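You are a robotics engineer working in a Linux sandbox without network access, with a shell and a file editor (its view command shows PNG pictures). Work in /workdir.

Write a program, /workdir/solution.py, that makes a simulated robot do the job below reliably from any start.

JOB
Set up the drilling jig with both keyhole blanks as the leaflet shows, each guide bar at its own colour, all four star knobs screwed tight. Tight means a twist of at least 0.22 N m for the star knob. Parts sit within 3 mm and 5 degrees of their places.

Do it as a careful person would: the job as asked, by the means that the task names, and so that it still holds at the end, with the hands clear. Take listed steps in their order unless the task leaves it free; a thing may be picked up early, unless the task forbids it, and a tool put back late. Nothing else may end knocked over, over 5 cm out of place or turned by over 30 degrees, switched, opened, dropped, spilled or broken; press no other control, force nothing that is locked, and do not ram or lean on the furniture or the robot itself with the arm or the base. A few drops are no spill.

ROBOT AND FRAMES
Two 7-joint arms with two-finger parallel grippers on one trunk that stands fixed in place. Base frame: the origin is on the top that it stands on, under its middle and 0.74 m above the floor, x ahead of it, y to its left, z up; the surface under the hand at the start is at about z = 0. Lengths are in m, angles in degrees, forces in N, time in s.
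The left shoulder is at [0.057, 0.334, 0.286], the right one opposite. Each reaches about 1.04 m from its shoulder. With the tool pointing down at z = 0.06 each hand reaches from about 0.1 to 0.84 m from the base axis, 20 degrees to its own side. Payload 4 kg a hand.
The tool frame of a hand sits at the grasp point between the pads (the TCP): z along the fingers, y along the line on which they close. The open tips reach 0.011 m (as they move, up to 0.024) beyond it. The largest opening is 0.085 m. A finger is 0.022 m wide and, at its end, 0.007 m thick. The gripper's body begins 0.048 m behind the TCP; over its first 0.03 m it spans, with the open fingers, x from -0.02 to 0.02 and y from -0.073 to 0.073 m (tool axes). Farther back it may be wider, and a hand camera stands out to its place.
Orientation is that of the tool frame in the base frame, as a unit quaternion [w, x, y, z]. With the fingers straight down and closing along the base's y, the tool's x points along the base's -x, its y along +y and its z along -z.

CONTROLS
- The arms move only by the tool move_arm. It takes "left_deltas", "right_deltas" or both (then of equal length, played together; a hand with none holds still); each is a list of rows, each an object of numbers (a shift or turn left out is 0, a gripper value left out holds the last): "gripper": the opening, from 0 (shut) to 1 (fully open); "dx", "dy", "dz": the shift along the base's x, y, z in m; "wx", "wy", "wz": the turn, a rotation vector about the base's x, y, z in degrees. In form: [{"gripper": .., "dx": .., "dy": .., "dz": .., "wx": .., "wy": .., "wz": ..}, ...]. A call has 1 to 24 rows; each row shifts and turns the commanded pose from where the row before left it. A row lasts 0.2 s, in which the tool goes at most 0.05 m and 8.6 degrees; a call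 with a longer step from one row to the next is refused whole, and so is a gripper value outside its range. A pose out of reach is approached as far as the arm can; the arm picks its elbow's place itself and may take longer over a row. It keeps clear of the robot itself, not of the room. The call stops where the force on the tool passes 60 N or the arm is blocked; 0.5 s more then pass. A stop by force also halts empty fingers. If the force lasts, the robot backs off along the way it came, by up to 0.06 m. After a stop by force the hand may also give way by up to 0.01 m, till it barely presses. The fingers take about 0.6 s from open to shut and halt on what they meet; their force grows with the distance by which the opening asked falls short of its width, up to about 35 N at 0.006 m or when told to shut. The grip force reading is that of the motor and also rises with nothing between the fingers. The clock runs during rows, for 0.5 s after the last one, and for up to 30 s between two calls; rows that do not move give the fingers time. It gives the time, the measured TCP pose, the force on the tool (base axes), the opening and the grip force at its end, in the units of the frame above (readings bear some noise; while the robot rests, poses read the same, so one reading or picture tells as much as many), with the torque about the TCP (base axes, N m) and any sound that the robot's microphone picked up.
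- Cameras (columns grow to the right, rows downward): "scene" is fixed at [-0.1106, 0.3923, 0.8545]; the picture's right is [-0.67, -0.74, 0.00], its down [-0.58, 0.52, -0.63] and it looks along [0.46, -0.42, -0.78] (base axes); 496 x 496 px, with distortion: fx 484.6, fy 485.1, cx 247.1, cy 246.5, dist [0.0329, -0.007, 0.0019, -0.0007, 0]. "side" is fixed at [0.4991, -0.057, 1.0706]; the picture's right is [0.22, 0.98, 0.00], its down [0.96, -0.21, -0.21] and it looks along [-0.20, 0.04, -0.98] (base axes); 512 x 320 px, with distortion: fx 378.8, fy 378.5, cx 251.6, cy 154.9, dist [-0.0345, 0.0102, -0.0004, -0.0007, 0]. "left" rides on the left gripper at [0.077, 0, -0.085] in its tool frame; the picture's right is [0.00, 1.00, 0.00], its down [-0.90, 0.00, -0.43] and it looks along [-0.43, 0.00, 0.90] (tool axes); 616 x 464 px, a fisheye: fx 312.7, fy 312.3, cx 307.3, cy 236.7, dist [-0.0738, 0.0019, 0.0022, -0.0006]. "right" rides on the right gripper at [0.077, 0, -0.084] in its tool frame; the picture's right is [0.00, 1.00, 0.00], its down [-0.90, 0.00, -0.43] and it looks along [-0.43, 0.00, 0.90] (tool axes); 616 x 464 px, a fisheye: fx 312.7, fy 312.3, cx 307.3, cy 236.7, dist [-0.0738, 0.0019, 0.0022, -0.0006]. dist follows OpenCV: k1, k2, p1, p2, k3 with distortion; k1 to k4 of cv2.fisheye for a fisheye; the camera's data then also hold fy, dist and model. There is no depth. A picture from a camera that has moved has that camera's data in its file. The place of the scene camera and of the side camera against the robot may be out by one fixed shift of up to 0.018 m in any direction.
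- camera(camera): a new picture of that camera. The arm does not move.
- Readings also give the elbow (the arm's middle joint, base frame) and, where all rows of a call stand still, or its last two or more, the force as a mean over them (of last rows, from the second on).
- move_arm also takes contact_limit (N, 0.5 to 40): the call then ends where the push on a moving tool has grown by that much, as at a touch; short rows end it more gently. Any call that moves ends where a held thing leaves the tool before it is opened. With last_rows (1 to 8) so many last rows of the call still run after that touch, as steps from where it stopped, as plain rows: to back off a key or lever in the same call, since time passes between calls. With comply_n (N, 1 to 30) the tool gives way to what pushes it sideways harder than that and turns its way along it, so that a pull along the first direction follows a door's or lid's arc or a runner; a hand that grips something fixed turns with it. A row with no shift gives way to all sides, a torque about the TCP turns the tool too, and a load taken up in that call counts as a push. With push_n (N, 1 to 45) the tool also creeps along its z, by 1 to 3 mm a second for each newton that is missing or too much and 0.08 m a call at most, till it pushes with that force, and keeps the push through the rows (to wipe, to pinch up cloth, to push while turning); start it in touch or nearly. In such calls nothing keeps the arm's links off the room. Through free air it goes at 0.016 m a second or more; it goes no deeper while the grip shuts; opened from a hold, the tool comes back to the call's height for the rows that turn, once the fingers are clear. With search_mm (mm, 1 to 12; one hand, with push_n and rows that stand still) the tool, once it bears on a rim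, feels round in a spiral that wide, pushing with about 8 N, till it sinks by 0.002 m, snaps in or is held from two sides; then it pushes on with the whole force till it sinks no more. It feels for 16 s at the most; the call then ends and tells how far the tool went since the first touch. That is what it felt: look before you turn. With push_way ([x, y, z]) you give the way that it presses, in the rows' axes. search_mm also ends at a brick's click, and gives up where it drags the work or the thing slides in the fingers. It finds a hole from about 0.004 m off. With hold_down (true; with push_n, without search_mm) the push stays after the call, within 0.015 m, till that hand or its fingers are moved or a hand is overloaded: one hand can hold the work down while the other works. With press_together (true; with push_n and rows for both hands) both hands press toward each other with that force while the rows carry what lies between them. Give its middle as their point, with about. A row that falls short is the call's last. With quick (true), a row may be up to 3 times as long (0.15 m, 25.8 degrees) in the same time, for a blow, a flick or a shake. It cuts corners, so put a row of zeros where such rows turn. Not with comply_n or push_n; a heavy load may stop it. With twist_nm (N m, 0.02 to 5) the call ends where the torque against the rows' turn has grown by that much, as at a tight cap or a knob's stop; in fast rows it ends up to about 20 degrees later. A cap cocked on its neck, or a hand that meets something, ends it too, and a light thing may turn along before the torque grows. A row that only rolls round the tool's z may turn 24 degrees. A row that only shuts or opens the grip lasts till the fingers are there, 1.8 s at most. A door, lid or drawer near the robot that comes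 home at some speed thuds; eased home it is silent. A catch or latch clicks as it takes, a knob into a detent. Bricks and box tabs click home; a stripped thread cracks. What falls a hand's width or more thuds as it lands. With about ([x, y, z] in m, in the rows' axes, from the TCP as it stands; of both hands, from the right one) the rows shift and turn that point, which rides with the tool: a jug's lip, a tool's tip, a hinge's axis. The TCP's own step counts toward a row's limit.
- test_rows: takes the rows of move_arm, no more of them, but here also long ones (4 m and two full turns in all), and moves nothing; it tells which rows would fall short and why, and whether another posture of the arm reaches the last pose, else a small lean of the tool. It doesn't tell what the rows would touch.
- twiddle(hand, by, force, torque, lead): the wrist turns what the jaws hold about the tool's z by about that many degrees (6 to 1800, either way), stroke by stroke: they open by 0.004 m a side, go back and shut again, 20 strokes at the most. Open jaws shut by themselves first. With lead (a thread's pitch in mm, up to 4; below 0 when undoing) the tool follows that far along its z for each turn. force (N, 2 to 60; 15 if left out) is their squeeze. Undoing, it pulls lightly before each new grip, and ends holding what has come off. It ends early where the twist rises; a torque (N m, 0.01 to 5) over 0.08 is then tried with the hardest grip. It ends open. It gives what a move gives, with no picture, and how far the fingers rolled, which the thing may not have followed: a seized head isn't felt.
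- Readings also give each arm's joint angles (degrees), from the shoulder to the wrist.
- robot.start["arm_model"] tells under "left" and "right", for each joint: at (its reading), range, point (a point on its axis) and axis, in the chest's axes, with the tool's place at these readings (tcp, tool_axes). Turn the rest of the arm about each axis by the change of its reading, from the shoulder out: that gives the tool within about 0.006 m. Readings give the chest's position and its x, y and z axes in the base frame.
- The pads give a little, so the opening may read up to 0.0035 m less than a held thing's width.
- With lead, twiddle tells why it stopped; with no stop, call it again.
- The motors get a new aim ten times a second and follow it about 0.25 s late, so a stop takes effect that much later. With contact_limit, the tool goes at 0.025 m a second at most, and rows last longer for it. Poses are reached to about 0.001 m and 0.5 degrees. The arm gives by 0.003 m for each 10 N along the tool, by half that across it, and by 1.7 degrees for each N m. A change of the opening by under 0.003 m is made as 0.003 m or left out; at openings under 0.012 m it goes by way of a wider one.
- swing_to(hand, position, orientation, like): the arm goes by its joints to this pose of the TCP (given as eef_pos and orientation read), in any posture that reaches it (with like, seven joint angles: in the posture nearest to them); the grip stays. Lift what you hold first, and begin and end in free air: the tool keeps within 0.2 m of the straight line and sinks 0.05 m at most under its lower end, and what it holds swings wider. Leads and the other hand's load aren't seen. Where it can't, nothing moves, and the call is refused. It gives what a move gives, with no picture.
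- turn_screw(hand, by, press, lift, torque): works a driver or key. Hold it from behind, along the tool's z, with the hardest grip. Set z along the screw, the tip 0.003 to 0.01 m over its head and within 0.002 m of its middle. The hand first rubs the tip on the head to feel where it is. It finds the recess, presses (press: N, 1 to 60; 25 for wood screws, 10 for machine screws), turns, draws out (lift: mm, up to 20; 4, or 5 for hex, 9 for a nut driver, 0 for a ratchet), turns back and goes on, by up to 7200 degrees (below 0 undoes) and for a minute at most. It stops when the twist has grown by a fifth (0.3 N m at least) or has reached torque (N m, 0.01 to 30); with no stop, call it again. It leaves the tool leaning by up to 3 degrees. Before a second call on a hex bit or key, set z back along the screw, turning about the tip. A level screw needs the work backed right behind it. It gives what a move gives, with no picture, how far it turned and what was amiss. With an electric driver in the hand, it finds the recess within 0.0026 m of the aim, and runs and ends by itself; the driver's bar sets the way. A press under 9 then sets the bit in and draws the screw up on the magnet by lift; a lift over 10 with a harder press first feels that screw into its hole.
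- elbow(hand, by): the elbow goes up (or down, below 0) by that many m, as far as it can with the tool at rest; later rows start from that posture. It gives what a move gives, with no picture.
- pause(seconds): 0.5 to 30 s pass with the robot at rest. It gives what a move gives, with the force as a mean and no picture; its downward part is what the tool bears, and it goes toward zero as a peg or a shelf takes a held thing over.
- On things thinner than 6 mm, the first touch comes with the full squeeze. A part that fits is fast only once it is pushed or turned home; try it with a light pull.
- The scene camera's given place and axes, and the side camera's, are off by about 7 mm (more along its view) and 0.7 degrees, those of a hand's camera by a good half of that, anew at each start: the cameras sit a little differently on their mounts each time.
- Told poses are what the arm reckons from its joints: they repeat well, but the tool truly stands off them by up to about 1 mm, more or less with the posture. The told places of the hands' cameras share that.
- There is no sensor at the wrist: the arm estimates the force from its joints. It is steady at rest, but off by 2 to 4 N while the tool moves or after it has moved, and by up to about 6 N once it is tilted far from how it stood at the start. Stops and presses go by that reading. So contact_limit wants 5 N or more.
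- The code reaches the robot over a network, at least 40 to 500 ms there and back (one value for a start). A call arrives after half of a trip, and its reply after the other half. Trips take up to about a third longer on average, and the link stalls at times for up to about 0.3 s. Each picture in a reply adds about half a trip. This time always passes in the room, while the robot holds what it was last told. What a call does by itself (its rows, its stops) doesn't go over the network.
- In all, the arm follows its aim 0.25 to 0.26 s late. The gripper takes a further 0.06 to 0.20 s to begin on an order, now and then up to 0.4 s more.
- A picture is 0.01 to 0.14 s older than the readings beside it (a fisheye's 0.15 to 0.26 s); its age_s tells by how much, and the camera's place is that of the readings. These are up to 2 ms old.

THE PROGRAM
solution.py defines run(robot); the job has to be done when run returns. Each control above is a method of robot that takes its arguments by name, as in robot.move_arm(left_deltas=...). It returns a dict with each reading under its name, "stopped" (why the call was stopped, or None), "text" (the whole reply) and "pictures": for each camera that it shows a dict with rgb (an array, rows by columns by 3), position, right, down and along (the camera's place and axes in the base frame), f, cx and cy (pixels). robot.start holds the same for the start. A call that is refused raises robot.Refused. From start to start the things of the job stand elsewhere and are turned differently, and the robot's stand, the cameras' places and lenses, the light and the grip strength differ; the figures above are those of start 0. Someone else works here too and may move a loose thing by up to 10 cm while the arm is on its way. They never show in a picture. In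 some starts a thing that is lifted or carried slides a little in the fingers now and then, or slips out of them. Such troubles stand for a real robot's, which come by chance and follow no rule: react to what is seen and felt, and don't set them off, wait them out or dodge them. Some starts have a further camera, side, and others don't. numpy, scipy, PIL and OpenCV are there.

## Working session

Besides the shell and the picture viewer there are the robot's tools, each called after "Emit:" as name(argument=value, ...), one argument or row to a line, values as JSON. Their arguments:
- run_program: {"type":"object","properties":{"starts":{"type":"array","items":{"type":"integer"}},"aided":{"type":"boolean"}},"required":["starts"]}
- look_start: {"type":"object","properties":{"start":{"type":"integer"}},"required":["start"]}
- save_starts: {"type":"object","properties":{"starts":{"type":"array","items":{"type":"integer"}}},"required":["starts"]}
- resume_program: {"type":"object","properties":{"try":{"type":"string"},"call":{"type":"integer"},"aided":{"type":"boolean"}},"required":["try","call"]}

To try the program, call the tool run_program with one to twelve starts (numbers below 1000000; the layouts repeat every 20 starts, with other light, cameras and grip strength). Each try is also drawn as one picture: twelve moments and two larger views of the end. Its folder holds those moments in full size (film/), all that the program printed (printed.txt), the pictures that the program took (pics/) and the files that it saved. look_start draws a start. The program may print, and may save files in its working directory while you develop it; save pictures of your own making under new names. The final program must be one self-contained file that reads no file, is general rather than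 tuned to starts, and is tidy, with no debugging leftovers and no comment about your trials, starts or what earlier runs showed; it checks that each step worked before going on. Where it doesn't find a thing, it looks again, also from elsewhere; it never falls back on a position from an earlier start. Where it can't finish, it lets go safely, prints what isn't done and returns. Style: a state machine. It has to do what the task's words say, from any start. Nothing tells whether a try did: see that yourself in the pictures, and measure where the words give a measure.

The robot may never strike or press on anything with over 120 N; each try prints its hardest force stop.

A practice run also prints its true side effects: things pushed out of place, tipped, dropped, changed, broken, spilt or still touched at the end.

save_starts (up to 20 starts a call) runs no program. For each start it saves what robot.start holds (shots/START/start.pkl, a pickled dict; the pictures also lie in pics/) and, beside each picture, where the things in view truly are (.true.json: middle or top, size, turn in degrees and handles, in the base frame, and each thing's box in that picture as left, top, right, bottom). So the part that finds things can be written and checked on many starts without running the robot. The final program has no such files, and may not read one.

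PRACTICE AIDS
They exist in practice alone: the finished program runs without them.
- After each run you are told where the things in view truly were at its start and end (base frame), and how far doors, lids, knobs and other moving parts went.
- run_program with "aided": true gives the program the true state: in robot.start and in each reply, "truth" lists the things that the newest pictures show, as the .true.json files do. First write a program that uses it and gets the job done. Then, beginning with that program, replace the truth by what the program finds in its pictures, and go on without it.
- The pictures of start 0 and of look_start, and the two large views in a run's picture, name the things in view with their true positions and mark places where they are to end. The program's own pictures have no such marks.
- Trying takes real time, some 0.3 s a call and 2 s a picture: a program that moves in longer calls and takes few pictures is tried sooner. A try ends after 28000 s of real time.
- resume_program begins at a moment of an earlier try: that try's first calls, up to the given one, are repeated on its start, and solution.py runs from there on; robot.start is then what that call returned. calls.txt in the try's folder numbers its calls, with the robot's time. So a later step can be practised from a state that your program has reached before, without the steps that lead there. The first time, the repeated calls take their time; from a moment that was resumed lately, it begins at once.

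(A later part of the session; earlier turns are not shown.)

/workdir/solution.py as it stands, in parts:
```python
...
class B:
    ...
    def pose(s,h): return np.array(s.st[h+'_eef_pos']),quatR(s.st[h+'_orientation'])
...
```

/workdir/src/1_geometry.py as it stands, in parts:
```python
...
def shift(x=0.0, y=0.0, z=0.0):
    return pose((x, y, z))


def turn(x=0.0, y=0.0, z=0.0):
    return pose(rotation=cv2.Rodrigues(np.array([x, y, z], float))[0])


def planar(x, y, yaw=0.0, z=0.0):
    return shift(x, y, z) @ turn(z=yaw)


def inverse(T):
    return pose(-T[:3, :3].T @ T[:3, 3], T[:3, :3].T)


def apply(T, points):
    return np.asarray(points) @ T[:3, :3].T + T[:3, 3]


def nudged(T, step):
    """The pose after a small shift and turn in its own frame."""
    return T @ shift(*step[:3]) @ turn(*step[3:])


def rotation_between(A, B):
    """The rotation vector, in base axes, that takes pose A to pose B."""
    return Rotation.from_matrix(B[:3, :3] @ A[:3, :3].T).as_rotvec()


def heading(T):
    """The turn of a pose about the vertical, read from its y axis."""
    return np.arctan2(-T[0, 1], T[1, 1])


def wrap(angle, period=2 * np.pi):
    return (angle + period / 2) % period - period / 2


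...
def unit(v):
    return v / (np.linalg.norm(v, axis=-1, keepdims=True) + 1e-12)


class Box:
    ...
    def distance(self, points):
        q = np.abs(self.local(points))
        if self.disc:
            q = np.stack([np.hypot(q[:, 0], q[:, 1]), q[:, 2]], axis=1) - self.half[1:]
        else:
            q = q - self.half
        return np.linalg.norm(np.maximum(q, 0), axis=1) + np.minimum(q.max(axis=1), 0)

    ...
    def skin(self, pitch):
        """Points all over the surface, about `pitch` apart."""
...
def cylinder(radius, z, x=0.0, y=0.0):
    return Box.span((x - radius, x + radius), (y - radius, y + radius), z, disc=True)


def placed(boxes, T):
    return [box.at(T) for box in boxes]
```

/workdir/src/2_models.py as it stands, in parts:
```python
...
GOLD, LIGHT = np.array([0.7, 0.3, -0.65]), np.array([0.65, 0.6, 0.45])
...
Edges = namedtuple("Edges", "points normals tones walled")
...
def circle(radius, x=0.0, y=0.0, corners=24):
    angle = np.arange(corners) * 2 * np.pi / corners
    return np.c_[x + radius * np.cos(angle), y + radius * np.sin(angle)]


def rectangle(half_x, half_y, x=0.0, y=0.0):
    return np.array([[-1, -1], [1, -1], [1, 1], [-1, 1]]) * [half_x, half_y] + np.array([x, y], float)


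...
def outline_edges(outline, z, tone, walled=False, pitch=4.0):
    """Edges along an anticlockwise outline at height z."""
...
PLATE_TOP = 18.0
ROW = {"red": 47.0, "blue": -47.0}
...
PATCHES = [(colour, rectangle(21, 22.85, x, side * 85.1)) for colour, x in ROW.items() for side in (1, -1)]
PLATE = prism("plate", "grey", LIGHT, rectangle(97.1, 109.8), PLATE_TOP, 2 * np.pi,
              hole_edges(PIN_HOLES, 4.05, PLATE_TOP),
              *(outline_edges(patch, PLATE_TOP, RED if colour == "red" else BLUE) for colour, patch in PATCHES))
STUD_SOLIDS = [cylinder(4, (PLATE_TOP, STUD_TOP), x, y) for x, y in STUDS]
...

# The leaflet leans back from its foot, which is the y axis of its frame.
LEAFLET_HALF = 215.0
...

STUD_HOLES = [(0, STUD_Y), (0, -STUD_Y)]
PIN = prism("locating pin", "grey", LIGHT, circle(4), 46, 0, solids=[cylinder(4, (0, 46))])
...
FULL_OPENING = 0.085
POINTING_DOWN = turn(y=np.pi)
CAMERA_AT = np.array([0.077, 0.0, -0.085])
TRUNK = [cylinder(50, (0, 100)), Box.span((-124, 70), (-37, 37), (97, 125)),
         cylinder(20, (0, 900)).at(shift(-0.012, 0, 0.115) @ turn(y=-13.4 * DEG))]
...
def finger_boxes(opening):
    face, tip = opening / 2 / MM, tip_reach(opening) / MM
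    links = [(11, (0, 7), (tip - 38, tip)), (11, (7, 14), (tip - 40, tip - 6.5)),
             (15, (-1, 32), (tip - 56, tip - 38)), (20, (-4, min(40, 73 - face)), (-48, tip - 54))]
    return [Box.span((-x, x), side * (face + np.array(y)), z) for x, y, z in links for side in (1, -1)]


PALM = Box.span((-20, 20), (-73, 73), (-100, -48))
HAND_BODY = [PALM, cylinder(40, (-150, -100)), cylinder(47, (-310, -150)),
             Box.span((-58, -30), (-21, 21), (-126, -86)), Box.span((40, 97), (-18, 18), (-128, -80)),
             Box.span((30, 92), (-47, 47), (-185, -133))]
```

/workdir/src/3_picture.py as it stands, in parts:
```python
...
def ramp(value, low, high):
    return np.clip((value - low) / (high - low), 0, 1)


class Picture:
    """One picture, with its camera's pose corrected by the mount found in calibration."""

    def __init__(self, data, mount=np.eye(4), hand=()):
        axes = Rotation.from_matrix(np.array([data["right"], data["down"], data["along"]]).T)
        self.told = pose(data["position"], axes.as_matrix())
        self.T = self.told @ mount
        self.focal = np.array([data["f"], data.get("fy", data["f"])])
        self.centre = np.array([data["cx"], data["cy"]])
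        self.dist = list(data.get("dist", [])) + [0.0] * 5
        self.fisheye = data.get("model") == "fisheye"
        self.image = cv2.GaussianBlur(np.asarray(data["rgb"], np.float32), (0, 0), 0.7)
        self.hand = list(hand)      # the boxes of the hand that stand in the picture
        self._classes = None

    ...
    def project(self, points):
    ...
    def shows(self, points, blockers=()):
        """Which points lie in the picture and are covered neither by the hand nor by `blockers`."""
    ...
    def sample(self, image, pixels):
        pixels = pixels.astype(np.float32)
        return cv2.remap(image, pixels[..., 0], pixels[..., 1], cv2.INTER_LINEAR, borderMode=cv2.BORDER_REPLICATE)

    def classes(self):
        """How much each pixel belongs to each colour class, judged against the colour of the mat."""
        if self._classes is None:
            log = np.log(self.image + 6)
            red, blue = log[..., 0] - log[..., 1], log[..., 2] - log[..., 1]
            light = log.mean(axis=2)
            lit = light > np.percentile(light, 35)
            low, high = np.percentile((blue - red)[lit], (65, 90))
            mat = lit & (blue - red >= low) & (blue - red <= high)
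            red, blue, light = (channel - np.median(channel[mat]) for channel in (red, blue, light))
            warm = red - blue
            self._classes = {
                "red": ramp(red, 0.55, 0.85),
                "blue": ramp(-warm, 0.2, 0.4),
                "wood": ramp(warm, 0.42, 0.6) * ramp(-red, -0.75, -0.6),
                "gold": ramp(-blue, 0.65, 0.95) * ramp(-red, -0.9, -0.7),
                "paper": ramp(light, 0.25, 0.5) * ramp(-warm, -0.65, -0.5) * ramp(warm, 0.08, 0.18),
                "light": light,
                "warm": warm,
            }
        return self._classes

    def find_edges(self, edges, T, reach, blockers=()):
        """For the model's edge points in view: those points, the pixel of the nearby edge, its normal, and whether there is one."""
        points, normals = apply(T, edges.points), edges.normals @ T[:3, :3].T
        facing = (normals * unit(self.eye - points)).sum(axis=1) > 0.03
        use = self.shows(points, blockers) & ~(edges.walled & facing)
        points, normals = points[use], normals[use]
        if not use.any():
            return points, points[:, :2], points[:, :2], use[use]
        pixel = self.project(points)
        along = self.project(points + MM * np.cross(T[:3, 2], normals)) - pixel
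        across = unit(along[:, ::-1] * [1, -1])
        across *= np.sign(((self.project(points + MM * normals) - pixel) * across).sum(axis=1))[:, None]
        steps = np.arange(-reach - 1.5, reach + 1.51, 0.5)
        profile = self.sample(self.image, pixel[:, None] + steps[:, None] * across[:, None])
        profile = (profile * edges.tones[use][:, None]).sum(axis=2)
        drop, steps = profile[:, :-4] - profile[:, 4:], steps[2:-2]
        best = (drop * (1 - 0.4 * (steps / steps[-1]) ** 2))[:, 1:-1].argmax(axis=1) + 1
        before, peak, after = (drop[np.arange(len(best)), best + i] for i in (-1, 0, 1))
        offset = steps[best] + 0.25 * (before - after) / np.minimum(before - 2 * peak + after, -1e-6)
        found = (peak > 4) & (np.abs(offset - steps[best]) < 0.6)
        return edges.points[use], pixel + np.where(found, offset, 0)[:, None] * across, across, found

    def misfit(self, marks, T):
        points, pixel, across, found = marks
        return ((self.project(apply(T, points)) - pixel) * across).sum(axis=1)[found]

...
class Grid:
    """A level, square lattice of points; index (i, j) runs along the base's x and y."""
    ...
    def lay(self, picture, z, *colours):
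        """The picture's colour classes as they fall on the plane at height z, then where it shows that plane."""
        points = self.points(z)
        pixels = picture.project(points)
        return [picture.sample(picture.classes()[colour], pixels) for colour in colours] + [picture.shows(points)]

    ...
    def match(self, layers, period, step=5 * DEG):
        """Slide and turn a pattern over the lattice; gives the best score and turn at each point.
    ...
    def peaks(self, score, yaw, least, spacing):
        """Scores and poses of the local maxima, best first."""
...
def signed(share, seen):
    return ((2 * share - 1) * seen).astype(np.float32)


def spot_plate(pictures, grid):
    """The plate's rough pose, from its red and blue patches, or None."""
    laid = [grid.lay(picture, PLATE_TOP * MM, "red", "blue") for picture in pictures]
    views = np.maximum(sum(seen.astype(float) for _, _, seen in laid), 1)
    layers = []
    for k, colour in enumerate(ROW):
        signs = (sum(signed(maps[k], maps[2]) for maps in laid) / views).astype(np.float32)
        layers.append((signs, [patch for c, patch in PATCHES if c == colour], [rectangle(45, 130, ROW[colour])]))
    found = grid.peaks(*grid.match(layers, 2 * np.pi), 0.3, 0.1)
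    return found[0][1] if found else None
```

```bash
cd /workdir; python3 - <<'E'
import re
s=open('src/3_picture.py').read()
a=s.index('    def classes(self):'); b=s.index('    def find_edges')
s=s[:a]+'''    def colour_at(self, points):
        """The median log colour at those of the points that are in view."""
        pixels = self.project(points[self.shows(points)])
        return np.median(np.log(self.sample(self.image, pixels[None])[0] + 6), axis=0)

    def classes(self):
        """How much each pixel belongs to each colour class; also its log brightness against the mat."""
        if self._classes is None:
            log = np.log(self.image + 6) - self.grey
            red, blue = log[..., 0] - log[..., 1], log[..., 2] - log[..., 1]
            warm, light = red - blue, log.mean(axis=2)
            mat = (warm < -0.07) & (warm > -0.35) & (self.image[..., 2] > 30)
            light = light - np.median(light[mat] if mat.any() else light)
            self._classes = {
                "red": ramp(red, 0.5, 0.75),
                "blue": ramp(-warm, 0.42, 0.62),
                "wood": ramp(warm, 0.1, 0.24) * ramp(-red, -0.6, -0.45) * ramp(blue, -0.7, -0.5),
                "gold": ramp(-blue, 0.5, 0.8) * ramp(-red, -0.8, -0.6),
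                "paper": ramp(light, 0.2, 0.45) * ramp(warm, -0.1, -0.02),
                "light": light,
                "warm": warm,
            }
        return self._classes

'''+s[b:]
s=s.replace("def __init__(self, data, mount=np.eye(4), hand=()):","def __init__(self, data, mount=np.eye(4), grey=np.zeros(3), hand=()):")
s=s.replace("        self.hand = list(hand) ","        self.grey = grey            # the log colour of neutral grey in this camera\n        self.hand = list(hand) ")
s=s[:s.index('def spot_plate')]
open('src/3_picture.py','w').write(s.rstrip()+'\n\n')
E
cat > src/4_finding.py <<'E'

# ---------------------------------------------------------------- finding things

ON_TABLE = np.array([20 * MM, 20 * MM, 0.7 * MM, 0.002, 0.002, 0.2])    # how freely a resting thing is fitted


def spot_plate(picture, grid):
    """Scores and rough poses of the plate, from its red and blue patches."""
    *shares, seen = grid.lay(picture, PLATE_TOP * MM, *ROW)
    layers = [(signed(share, seen), [patch for c, patch in PATCHES if c == colour], [rectangle(45, 130, x)])
              for share, (colour, x) in zip(shares, ROW.items())]
    return grid.peaks(*grid.match(layers, 2 * np.pi), 0.35, 0.1)[:1]


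def measure_plate(picture, near):
    """The plate's pose in a hand camera's picture, with no trust in the camera's mount."""
    for _, rough in spot_plate(picture, Grid(near[:2, 3], 0.22, 2 * MM)):
        fit = picture.fit(PLATE.edges, rough, [10 * MM] * 3 + [0.015, 0.015, 0.1], (14, 8, 4, 2, 2), placed(STUD_SOLIDS, rough))
        if fit.score > 0.55 and fit.count > 100:
            return fit.pose
    return None


def solve_mount(views):
    """The camera's true place on its mount, and the plate's pose, from pictures of the plate around the wrist's axis."""
    marks = [picture.find_edges(PLATE.edges, T, 2, placed(STUD_SOLIDS, T)) for picture, T in views]
    first = views[0][1]
    start = planar(*first[:2, 3], heading(first))
    spread = np.array([3 * MM] * 3 + [0.005] * 3 + [1, 1, 0.5 * MM, 0.0015, 0.0015, 1])

    def errors(step, softness):
        result = []
        for (picture, _), mark in zip(views, marks):
            picture.T = nudged(picture.told, step[:6])
            result.append(picture.misfit(mark, nudged(start, step[6:])))
        result = np.concatenate(result)
        return np.r_[np.sign(result) * np.sqrt(np.log1p((result / softness) ** 2)) * softness, step / spread]

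    step = np.zeros(12)
    for softness in (10, 2, 0.5):
        step = optimize.least_squares(errors, step, x_scale=MM, args=(softness,)).x
    return nudged(np.eye(4), step[:6]), nudged(start, step[6:]), np.median(np.abs(errors(step, 10)[:-12]))


def spot_leaflets(pictures, grid):
    """The poses of the leaflets that stand on the table, from their white lower edges."""
    laid = [grid.lay(picture, 0.0, "paper") for picture in pictures]
    signs = sum(signed(*maps) for maps in laid) / np.maximum(sum(seen.astype(np.float32) for _, seen in laid), 1)
    ends = [side * (LEAFLET_HALF - 14) for side in (1, -1)]
    beyond = [side * (LEAFLET_HALF + 24) for side in (1, -1)]
    layers = [(signs, [rectangle(8, LEAFLET_HALF, 10)], [rectangle(6, LEAFLET_HALF, -8)]),
              (signs, [rectangle(8, 12, 10, y) for y in ends], [rectangle(10, 16, 0, y) for y in beyond])]
    poses = []
    for _, T in grid.peaks(*grid.match(layers, 2 * np.pi, 3 * DEG), 0.6, 0.3)[:2]:
        fits = [picture.fit(LEAFLET_EDGES, T @ LEAFLET_LEAN, [8 * MM, 10 * MM, 4 * MM, 0.02, 0.01, 0.02], (10, 6, 3))
                for picture in pictures]
        best = max(fits, key=lambda fit: fit.score * fit.count)
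        poses.append(best.pose if best.score > 0.5 else T @ LEAFLET_LEAN)
    return poses

E
python3 - <<'E'
s=open('/workdir/src/2_models.py').read()
a=s.index('# The leaflet leans'); b=s.index('STUD_HOLES =')
s=s[:a]+'''# A leaflet's face is the xy plane of its frame, its lower edge the y axis.
LEAFLET_HALF = 215.0
LEAFLET_LEAN = turn(y=-61 * DEG)
LEAFLET_SOLID = Box.span((0, 330), (-LEAFLET_HALF, LEAFLET_HALF), (-150, 0))
LEAFLET_EDGES = outline_edges(rectangle(60, LEAFLET_HALF, 64), 0, LIGHT, pitch=8)
LEAFLET_EDGES = Edges(*(column[LEAFLET_EDGES.normals[:, 0] < 0.5] for column in LEAFLET_EDGES))

'''+s[b:]
open('/workdir/src/2_models.py','w').write(s)
E
cat > src/5_arm.py <<'E'

# ---------------------------------------------------------------- one arm

class Setback(Exception):
    """A step did not work; the state machine looks again and retries."""


Posture = namedtuple("Posture", "joints slack links")
ROW_KEYS = ("dx", "dy", "dz", "wx", "wy", "wz")


def tool_pose(position, yaw, pitch=0.0):
    """A tool that points down; pitch leans its wrist toward the side of its camera."""
    return shift(*position) @ turn(z=yaw) @ turn(y=-pitch) @ POINTING_DOWN


def between(A, B, step=0.04, spin=None):
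    """Poses from A (left out) to B, one for each row; `spin` is the turn about the vertical on the way."""
    spin = wrap(heading(B) - heading(A)) if spin is None else spin
    lean = rotation_between(A, turn(z=-spin) @ B)
    way = B[:3, 3] - A[:3, 3]
    count = int(np.ceil(max(1, np.linalg.norm(way) / step, np.hypot(spin, np.linalg.norm(lean)) / (7.5 * DEG))))
    return [pose(A[:3, 3] + t * way, (turn(z=t * spin) @ turn(*(t * lean)) @ A)[:3, :3])
            for t in np.arange(1, count + 1) / count]


def angle_about(axis, a, b):
    return np.arctan2(axis @ np.cross(a, b), a @ b)


class Arm:
    """Moves one hand, and keeps track of the pose that it was last told."""

    def __init__(self, robot, readings, name):
        self.robot, self.readings, self.name = robot, readings, name
        model = robot.start["arm_model"][name]
        chest = pose(robot.start["chest position"], np.array(robot.start["chest axes"]).T)
        points = apply(chest, model["point"] + [model["tcp"]])
        self.shoulder = np.r_[points[0, :2], points[1, 2]]
        self.upper, self.fore, self.last = np.linalg.norm(np.diff(points[1::2], axis=0), axis=1)
        self.sense = -np.sign(model["axis"][0][2])
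        self.aim, self.doubt = self.T, 0.0
        self.mount, self.grey = np.eye(4), np.zeros(3)
        self.parked = False

    @property
    def T(self):
        w, *xyz = self.readings[self.name + "_orientation"]
        return pose(self.readings[self.name + "_eef_pos"], Rotation.from_quat(xyz + [w]).as_matrix())

    @property
    def opening(self):
        return self.readings[self.name + "_opening"]

    @property
    def joints(self):
        return np.array(self.readings[self.name + "_joint angles"]) * DEG

    @property
    def force(self):
        return np.array(self.readings[self.name + "_wrist_force"])

    def bearing(self, T):
        wrist = T[:3, 3] - self.last * T[:3, 2] - self.shoulder
        return np.arctan2(wrist[1], wrist[0])

    def posture(self, T):
        """The joint angles for a tool pose with the elbow up, the reach to spare, and the elbow and wrist."""
        wrist = T[:3, 3] - self.last * T[:3, 2]
        way = wrist - self.shoulder
        span = np.linalg.norm(way)
        slack = min(span - 0.248, self.upper + self.fore - 0.008 - span, np.hypot(*way[:2]) - 0.1)
        lift = np.arccos(np.clip((span ** 2 + self.upper ** 2 - self.fore ** 2) / (2 * span * self.upper), -1, 1))
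        hinge = unit(np.cross(UP, way))
        upper = (turn(*(-lift * hinge))[:3, :3]) @ way / span
        elbow = self.shoulder + self.upper * upper
        fore = unit(wrist - elbow)
        bend = unit(np.cross(fore, T[:3, 2]))
        bend *= np.sign(bend @ hinge + 1e-9)
        joints = np.array([-self.sense * self.bearing(T), angle_about(hinge, UP, upper), 0,
                           angle_about(hinge, upper, fore), self.sense * angle_about(fore, hinge, bend),
                           angle_about(bend, fore, T[:3, 2]), self.sense * angle_about(T[:3, 2], bend, -T[:3, 1])])
        return Posture(joints, min(slack, (112 * DEG - abs(joints[5])) * 0.3), (elbow, wrist))

    def spin_to(self, goal):
        """The turn about the vertical, short or long, that takes the wrist to the goal within its range."""
        T = self.T
        wanted = (-self.sense * (self.posture(goal).joints[6] - self.joints[6])
                  + wrap(self.bearing(goal) - self.bearing(T)))
        return wanted + wrap(heading(goal) - heading(T) - wanted)

    def call(self, control, **arguments):
        reply = getattr(self.robot, control)(**arguments)
        self.readings.update({key: value for key, value in reply.items() if key != "pictures"})
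        return reply

    def rows(self, poses):
        steps = zip([self.aim] + poses, poses)
        return [dict(zip(ROW_KEYS, map(float, np.r_[B[:3, 3] - A[:3, 3], rotation_between(A, B) / DEG])))
                for A, B in steps]

    def forget_aim(self):
        self.aim, self.doubt = self.T, 10.0

    def follow(self, poses, free=True, opening=None, **options):
        """Run through the poses, one row each; gives why the arm stopped, or None.

        After a free move the reading scatters about the aim, so it refines what is known of the aim.
        """
        while poses:
            part, poses = poses[:24], poses[24:]
            rows = self.rows(part)
            if opening is not None:
                rows[0]["gripper"] = float(np.clip(opening / FULL_OPENING, 0, 1))
            stopped = self.call("move_arm", **{self.name + "_deltas": rows}, **options)["stopped"]
            if stopped or "push_n" in options or "comply_n" in options:
                self.forget_aim()
                return stopped
            self.aim = part[-1]
        if free:
            gain = (self.doubt + 0.05) / (self.doubt + 1.05)
            self.aim = pose(self.aim[:3, 3] + gain * (self.T - self.aim)[:3, 3],
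                            (turn(*gain * rotation_between(self.aim, self.T)) @ self.aim)[:3, :3])
            self.doubt = gain
        return None

    def move(self, goal, step=0.03, **options):
        return self.follow(between(self.aim, goal, step), **options)

    def rise(self, height, step=0.02, **options):
        return self.move(shift(z=height) @ self.aim, step, **options)

    def grip(self, opening):
        self.follow([self.aim], free=False, opening=opening)

    def can_follow(self, poses):
        """Whether the robot's own check lets the arm through the poses."""
        picks = poses[::-1][::len(poses) // 24 + 1][::-1]
        return "fall short" not in self.robot.test_rows(**{self.name + "_deltas": self.rows(picks)})["text"]

    def raise_elbow(self):
        sag = self.posture(self.T).links[0][2] - self.readings[self.name + "_elbow"][2]
        if sag > 0.03:
            self.call("elbow", hand=self.name, by=float(sag - 0.005))

    def swing(self, goal, joints):
        x, y, z, w = Rotation.from_matrix(goal[:3, :3]).as_quat()
        self.call("swing_to", hand=self.name, position=goal[:3, 3].tolist(), orientation=[w, x, y, z],
                  like=(joints / DEG).tolist())
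        self.forget_aim()

    def look(self):
        self.call("pause", seconds=0.5)
        data = self.call("camera", camera=self.name)["pictures"][self.name]
        return Picture(data, self.mount, self.grey, placed(finger_boxes(self.opening) + [PALM], self.T))

E
cat > src/6_cell.py <<'E'

# ---------------------------------------------------------------- both arms among the obstacles

BODY_POINTS = np.vstack([box.skin(20 * MM) for box in HAND_BODY])
LOW_THINGS = 0.032      # loose parts and their holders are all lower than this


def finger_points(opening, pitch):
    return np.vstack([box.skin(pitch) for box in finger_boxes(opening)])


def clearance(points, boxes, most=0.03):
    """The least distance from the points to the boxes, up to `most`."""
    middle = (points.min(axis=0) + points.max(axis=0))[None] / 2
    radius = np.linalg.norm(points - middle, axis=1).max()
    near = [box for box in boxes if box.distance(middle)[0] < radius + most]
    return min([most] + [box.distance(points).min() for box in near])


def penalty(room, wanted, needed):
    """A cost that rises as the room shrinks below what is wanted, and steeply below what is needed."""
    return 4 * max(0.0, 1 - room / wanted) ** 2 + (100 + 1e4 * (needed - room) if room < needed else 0)


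class Cell:
    """Chooses poses and paths for the hands; one works while the other is parked."""

    def __init__(self, robot):
        self.robot, self.readings = robot, dict(robot.start)
        self.arms = [Arm(robot, self.readings, name) for name in ("left", "right")]
        self.arm = None
        self.plate = np.eye(4)
        self.leaflets = []
        self.jig = list(PLATE.solids) + STUD_SOLIDS     # in the plate's frame; grows as parts go on
        self.tall = []                                  # other things that rise above the loose parts
        self.random = np.random.default_rng(0)

    def obstacles(self):
        bases = [cylinder(52, (0, 350)).at(shift(*arm.shoulder[:2])) for arm in self.arms]
        return (TRUNK + bases + placed(self.jig, self.plate) + self.tall
                + [LEAFLET_SOLID.at(T) for T in self.leaflets])

    def reach_cost(self, arm, T):
        """How awkward the pose is for this arm: reach, wrist range, and its links near the trunk."""
        joints, slack, (elbow, wrist) = arm.posture(T)
        links = np.vstack([np.linspace(arm.shoulder, elbow, 5)[2:], np.linspace(elbow, wrist, 6)])
        return (penalty(slack, 0.05, 0.0) + penalty(np.pi - abs(joints[6]), 50 * DEG, 12 * DEG)
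                + penalty(abs(joints[5]), 20 * DEG, 0.0)
                + penalty(clearance(links, TRUNK, 0.1) - 0.05, 0.03, 0.005))

    def body_cost(self, T, boxes, wanted=0.015):
        points = apply(T, BODY_POINTS)
        return penalty(min(clearance(points, boxes, wanted), points[:, 2].min() - LOW_THINGS), wanted, 4 * MM)

    def change_cost(self, arm, T):
        """The bother of getting there: waking a parked arm, and turning the wrist."""
        return 1.5 * (arm is not self.arm) + 0.25 * abs(arm.posture(T).joints[6] - arm.joints[6])

    # ------------------------------------------------------------ paths

    def routes(self, arm, goal, height):
        """Lists of (pose, share of the turn done), the plain one first, then ever bolder detours."""
        start, spin = arm.aim, arm.spin_to(goal)

        def lifted(T, z):
            return shift(z=max(0.0, z - T[2, 3])) @ T

        for attempt in range(150):
            z = height + (0 if attempt == 0 else self.random.choice([0, 0.04, 0.1, 0.17]))
            first, last = start, goal
            if attempt > 5 and self.random.random() < 0.5:
                first = shift(*self.random.normal(0, 0.04, 2)) @ start
            if attempt > 5 and self.random.random() < 0.3:
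                last = shift(*self.random.normal(0, 0.04, 2)) @ goal
            corners = [(first, 0), (lifted(first, z), 0), (lifted(last, z), 1), (last, 1), (goal, 1)]
            if attempt > 2:
                line = between(corners[1][0], corners[2][0], spin=spin)
                k = self.random.integers(len(line))
                place = line[self.random.integers(len(line))][:3, 3] + [*self.random.normal(0, 0.03 + attempt * MM, 2), 0]
                corners.insert(2, (pose(place, line[k][:3, :3]), (k + 1) / len(line)))
            legs = [between(A, B, spin=spin * (b - a)) for (A, a), (B, b) in zip([(start, 0)] + corners, corners)
                    if b != a or not np.allclose(A, B, atol=1e-4)]
            yield legs

    def travel(self, arm, goal, load=(), opening=None):
        """Take the hand, with the boxes it holds (tool frame), through free air to the goal."""
        self.use(arm)
        self.fly(arm, goal, load, opening)

    def fly(self, arm, goal, load=(), opening=None):
        other = self.arms[arm is self.arms[0]]
        boxes = self.obstacles() + placed(HAND_BODY, other.T)
        widths = {arm.opening, arm.opening if opening is None else opening}
        cloud = np.vstack([BODY_POINTS] + [finger_points(width, 12 * MM) for width in widths]
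                          + [box.skin(8 * MM) for box in load])
        ends = [clearance(apply(T, cloud), boxes) for T in (arm.aim, goal)]
        slack = min(0.0, arm.posture(arm.aim).slack - 0.005)

        def passable(T):
            needed = min([0.012] + [room - MM + 0.1 * np.linalg.norm((T - end)[:3, 3])
                                    for room, end in zip(ends, (arm.aim, goal))])
            return arm.posture(T).slack >= slack and clearance(apply(T, cloud), boxes) >= needed

        hang = -min(apply(pose(rotation=T[:3, :3]), cloud)[:, 2].min() for T in (arm.aim, goal))
        arm.raise_elbow()
        asked = 0
        for legs in self.routes(arm, goal, 0.105 + hang):
            poses = sum(legs, [])
            halves = [between(A, B, 1.0)[0] @ shift() for A, B in zip([arm.aim] + poses, poses)]
            for half, A in zip(halves, [arm.aim] + poses):
                half[:3, 3] = (half[:3, 3] + A[:3, 3]) / 2
            if not all(map(passable, poses + halves)):
                continue
            if not poses or arm.can_follow(poses):
                break
            asked += 1
            if asked == 6:
                raise Setback("the arm can't follow any clear path")
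        else:
            raise Setback("no clear path")
        for leg in legs:
            for part in np.array_split(np.array(leg), np.ceil(len(leg) / 14)):
                stopped = arm.follow(list(part), opening=opening)
                if stopped:
                    raise Setback("stopped on the way: " + stopped)
                arm.raise_elbow()
        if np.linalg.norm((arm.T - goal)[:3, 3]) > 5 * MM or np.linalg.norm(rotation_between(arm.T, goal)) > 3 * DEG:
            arm.forget_aim()
            raise Setback("the hand fell short")

    def park(self, arm):
        """Move an arm aside, along the table and away from the other."""
        if arm.parked:
            return
        other = self.arms[arm is self.arms[0]]
        side = self.plate[:3, 1] * np.sign(self.plate[:3, 1] @ (arm.shoulder - other.shoulder))
        place = np.r_[(arm.shoulder + 0.26 * side)[:2], 0.3]
        poses = [tool_pose(place, yaw) for yaw in np.arange(0, 360, 20) * DEG]
        self.fly(arm, min(poses, key=lambda T: self.reach_cost(arm, T) + self.change_cost(arm, T)))
        arm.parked = True

    def use(self, arm):
        self.park(self.arms[arm is self.arms[0]])
        self.arm, arm.parked = arm, False

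    # ------------------------------------------------------------ looking

    def view(self, point, height, pitch=0.0, arms=None):
        """A picture from about `height` straight above the point, by whichever hand gets there best."""
        boxes, options = self.obstacles(), []
        for yaw, (extra, back, lean, cost) in itertools.product(
                np.arange(0, 360, 15) * DEG,
                [(0, 0, 0, 0), (0.04, 0, 0, 1), (0.03, 0.05, 0, 2), (0.02, 0, 15, 2), (0.09, 0.03, 0, 3),
                 (0.06, 0.11, -10, 4), (0.1, 0.16, -15, 6)]):
            T = tool_pose((0, 0, 0), yaw, pitch + lean * DEG)
            eye = apply(planar(*point[:2], yaw), [-back, 0, height + extra])
            T[:3, 3] = eye - T[:3, :3] @ CAMERA_AT
            options += [(cost + self.reach_cost(arm, T) + self.change_cost(arm, T), arm, T) for arm in arms or self.arms]
        options.sort(key=lambda option: option[0])
        fingers = finger_points(FULL_OPENING, 12 * MM)
        options = [(cost + self.body_cost(T, boxes, 0.03) + penalty(clearance(apply(T, fingers), boxes), 0.03, 0.01), arm, T)
                   for cost, arm, T in options[:80]]
        for cost, arm, T in sorted(options, key=lambda option: option[0])[:3]:
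            if cost < 100:
                try:
                    self.travel(arm, T, opening=FULL_OPENING)
                    return arm.look()
                except Setback as setback:
                    print("view:", setback)
        raise Setback("no hand can look there")

    def calibrate(self, arm):
        """Turn the wrist alone above the plate to learn how the camera sits; gives the pictures."""
        toward = unit(np.r_[(arm.shoulder - self.plate[:3, 3])[:2], 0])
        places = [np.r_[self.plate[:2, 3], 0.19] + toward * d for d in (0, 0.03, -0.03, 0.06, -0.06, 0.09, 0.12, 0.15)]
        places = [place for place in places if arm.posture(tool_pose(place, 0)).slack > 0.03]
        if not places:
            raise Setback("the plate is out of reach")
        bearing = arm.bearing(tool_pose(places[0], 0))
        rolls = np.array([125, 0, -125]) * DEG * np.sign(arm.joints[6] + 1e-6)
        goals = [tool_pose(places[0], bearing + np.pi - arm.sense * roll) for roll in rolls]
        self.travel(arm, goals[0], opening=FULL_OPENING)
        joints, views = arm.posture(goals[0]).joints, []
        for roll, goal in zip(rolls, goals):
            arm.swing(goal, np.r_[joints[:6], roll])
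            picture = arm.look()
            found = measure_plate(picture, self.plate)
            if found is not None:
                views.append((picture, found))
        if len(views) < 2:
            raise Setback("the plate isn't in the pictures")
        mount, plate, error = solve_mount(views)
        print(f"{arm.name} camera: {np.round(mount[:3, 3] / MM, 2)} {np.round(rotation_between(np.eye(4), mount) / MM, 1)} plate {np.round(plate[:3, 3] / MM, 1)} {np.round(rotation_between(np.eye(4), plate) / MM, 1)} {error:.2f} {len(views)}")  # DEV
        if error > 0.6:
            raise Setback("the pictures of the plate disagree")
        middle = apply(plate, np.c_[circle(25 * MM), np.full(24, PLATE_TOP * MM)])
        arm.mount, arm.grey = mount, np.median([picture.colour_at(middle) for picture, _ in views
                                                if picture.shows(middle).any()], axis=0)
        self.plate = planar(*plate[:2, 3], heading(plate))
        for picture, _ in views:
            picture.regrade(arm.grey)
        return [picture for picture, _ in views]

E
python3 - <<'E'
s=open('/workdir/src/3_picture.py').read()
s=s.replace('''    def classes(self):''','''    def regrade(self, grey):
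        self.grey, self._classes = grey, None

    def classes(self):''')
open('/workdir/src/3_picture.py','w').write(s)
E
cat > dev/main_survey.py <<'E'
def run(robot):
    import pickle,time
    cell = Cell(robot)
    grid = Grid((0.3, 0), 0.8, 4 * MM)
    found = sorted((f for data in robot.start["pictures"].values() for f in spot_plate(Picture(data), grid)), key=lambda f: -f[0])
    print([(round(s, 2), np.round(T[:2, 3], 3)) for s, T in found])
    cell.plate = found[0][1]
    spots = [(x, y) for y in (0.33, 0.1, -0.15, -0.4) for x in (-0.15, 0.15)]
    album = []
    for arm in cell.arms:
        try:
            album += cell.calibrate(arm)
        except Setback as e:
            print('CAL', e); continue
        for x, y in spots:
            p = apply(cell.plate, [x, y, 0])
            if min(cell.arms, key=lambda a: np.linalg.norm(a.shoulder - p)) is arm:
                try:
                    album.append(cell.view(p, 0.38, 12 * DEG, [arm]))
                except Setback as e:
                    print('VIEW', x, y, e)
    cell.leaflets = spot_leaflets(album, Grid(cell.plate[:2, 3], 0.9, 4 * MM))
    for T in cell.leaflets: print('leaflet', np.round(apply(inverse(cell.plate), T[:3, 3]), 3), np.round(rotation_between(np.eye(4), inverse(cell.plate) @ T) / DEG, 1))
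    pickle.dump(dict(plate=cell.plate, mount={a.name: a.mount for a in cell.arms}, grey={a.name: a.grey for a in cell.arms}), open('cal.pkl', 'wb'))
E
cat src/*.py dev/main_survey.py > solution.py; python3 -c "import solution"
```

```text
(no output)
```

Emit:
run_program(
  starts=[0],
)

```text
start 0: the program ran to its end; ended at 117 s after 66 calls; force stops 0; side effects: none; picture: runs/008_start0/film.png
truly, at the start (base frame, m): locating pin middle [0.462, 0.111, 0.028], turned -90.0 degrees; locating pin middle [0.462, 0.075, 0.028], turned -90.0 degrees; locating pin middle [0.462, 0.039, 0.028], turned -90.0 degrees; locating pin middle [0.498, 0.111, 0.028], turned -90.0 degrees; locating pin middle [0.498, 0.075, 0.028], turned -90.0 degrees; locating pin middle [0.498, 0.039, 0.028], turned -90.0 degrees; backing strip middle [0.209, -0.243, 0.005], turned 91.0 degrees; keyhole blank middle [0.3, 0.183, 0.023], turned -90.0 degrees; blue guide bar middle [0.342, -0.25, 0.014], turned -90.0 degrees; drill bush middle [0.414, 0.299, 0.011], turned -158.0 degrees; drill bush middle [0.437, -0.312, 0.011], turned 65.0 degrees; backing strip middle [0.27, -0.265, 0.005], turned -89.0 degrees; keyhole blank middle [0.3, 0.307, 0.023], turned 90.0 degrees; red guide bar middle [0.39, -0.255, 0.014], turned -90.0 degrees; drill bush middle [0.304, -0.213, 0.011], turned -100.0 degrees; drill bush middle [0.561, -0.274, 0.011], turned 125.0 degrees
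truly, at the end (base frame, m): locating pin middle [0.462, 0.111, 0.028], turned -90.0 degrees; locating pin middle [0.462, 0.075, 0.028], turned -90.0 degrees; locating pin middle [0.462, 0.039, 0.028], turned -90.0 degrees; locating pin middle [0.498, 0.111, 0.028], turned -90.0 degrees; locating pin middle [0.498, 0.075, 0.028], turned -90.0 degrees; locating pin middle [0.498, 0.039, 0.028], turned -90.0 degrees; backing strip middle [0.209, -0.243, 0.005], turned 91.0 degrees; keyhole blank middle [0.3, 0.183, 0.023], turned -90.0 degrees; blue guide bar middle [0.342, -0.25, 0.014], turned -90.0 degrees; drill bush middle [0.414, 0.299, 0.011], turned -158.0 degrees; drill bush middle [0.437, -0.312, 0.011], turned 65.0 degrees; backing strip middle [0.27, -0.265, 0.005], turned -89.0 degrees; keyhole blank middle [0.3, 0.307, 0.023], turned 90.0 degrees; red guide bar middle [0.39, -0.255, 0.014], turned -90.0 degrees; drill bush middle [0.304, -0.213, 0.011], turned -100.0 degrees; drill bush middle [0.561, -0.274, 0.011], turned 125.0 degrees
[(0.68, array([ 0.308, -0.016])), (0.67, array([ 0.316, -0.012])), (0.54, array([ 0.32 , -0.008])), (0.36, array([ 0.308, -0.012]))]
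left camera: [ 1.22 -2.96 -1.5 ] [-1.2 -3.5 -2. ] plate [314.6  -8.8   0. ] [ 1.2 -2.4  6.1] 0.23 3
right camera: [-1.02 -2.7  -3.02] [5.6 0.6 0.8] plate [313.5 -10.6  -0. ] [-0.3 -1.8  3.8] 0.22 3
leaflet [ 0.23  -0.01  -0.004] [  1.5 -60.6   0.6]
leaflet [-0.358  0.503 -0.004] [ 10.  -60.2  13.8]
```

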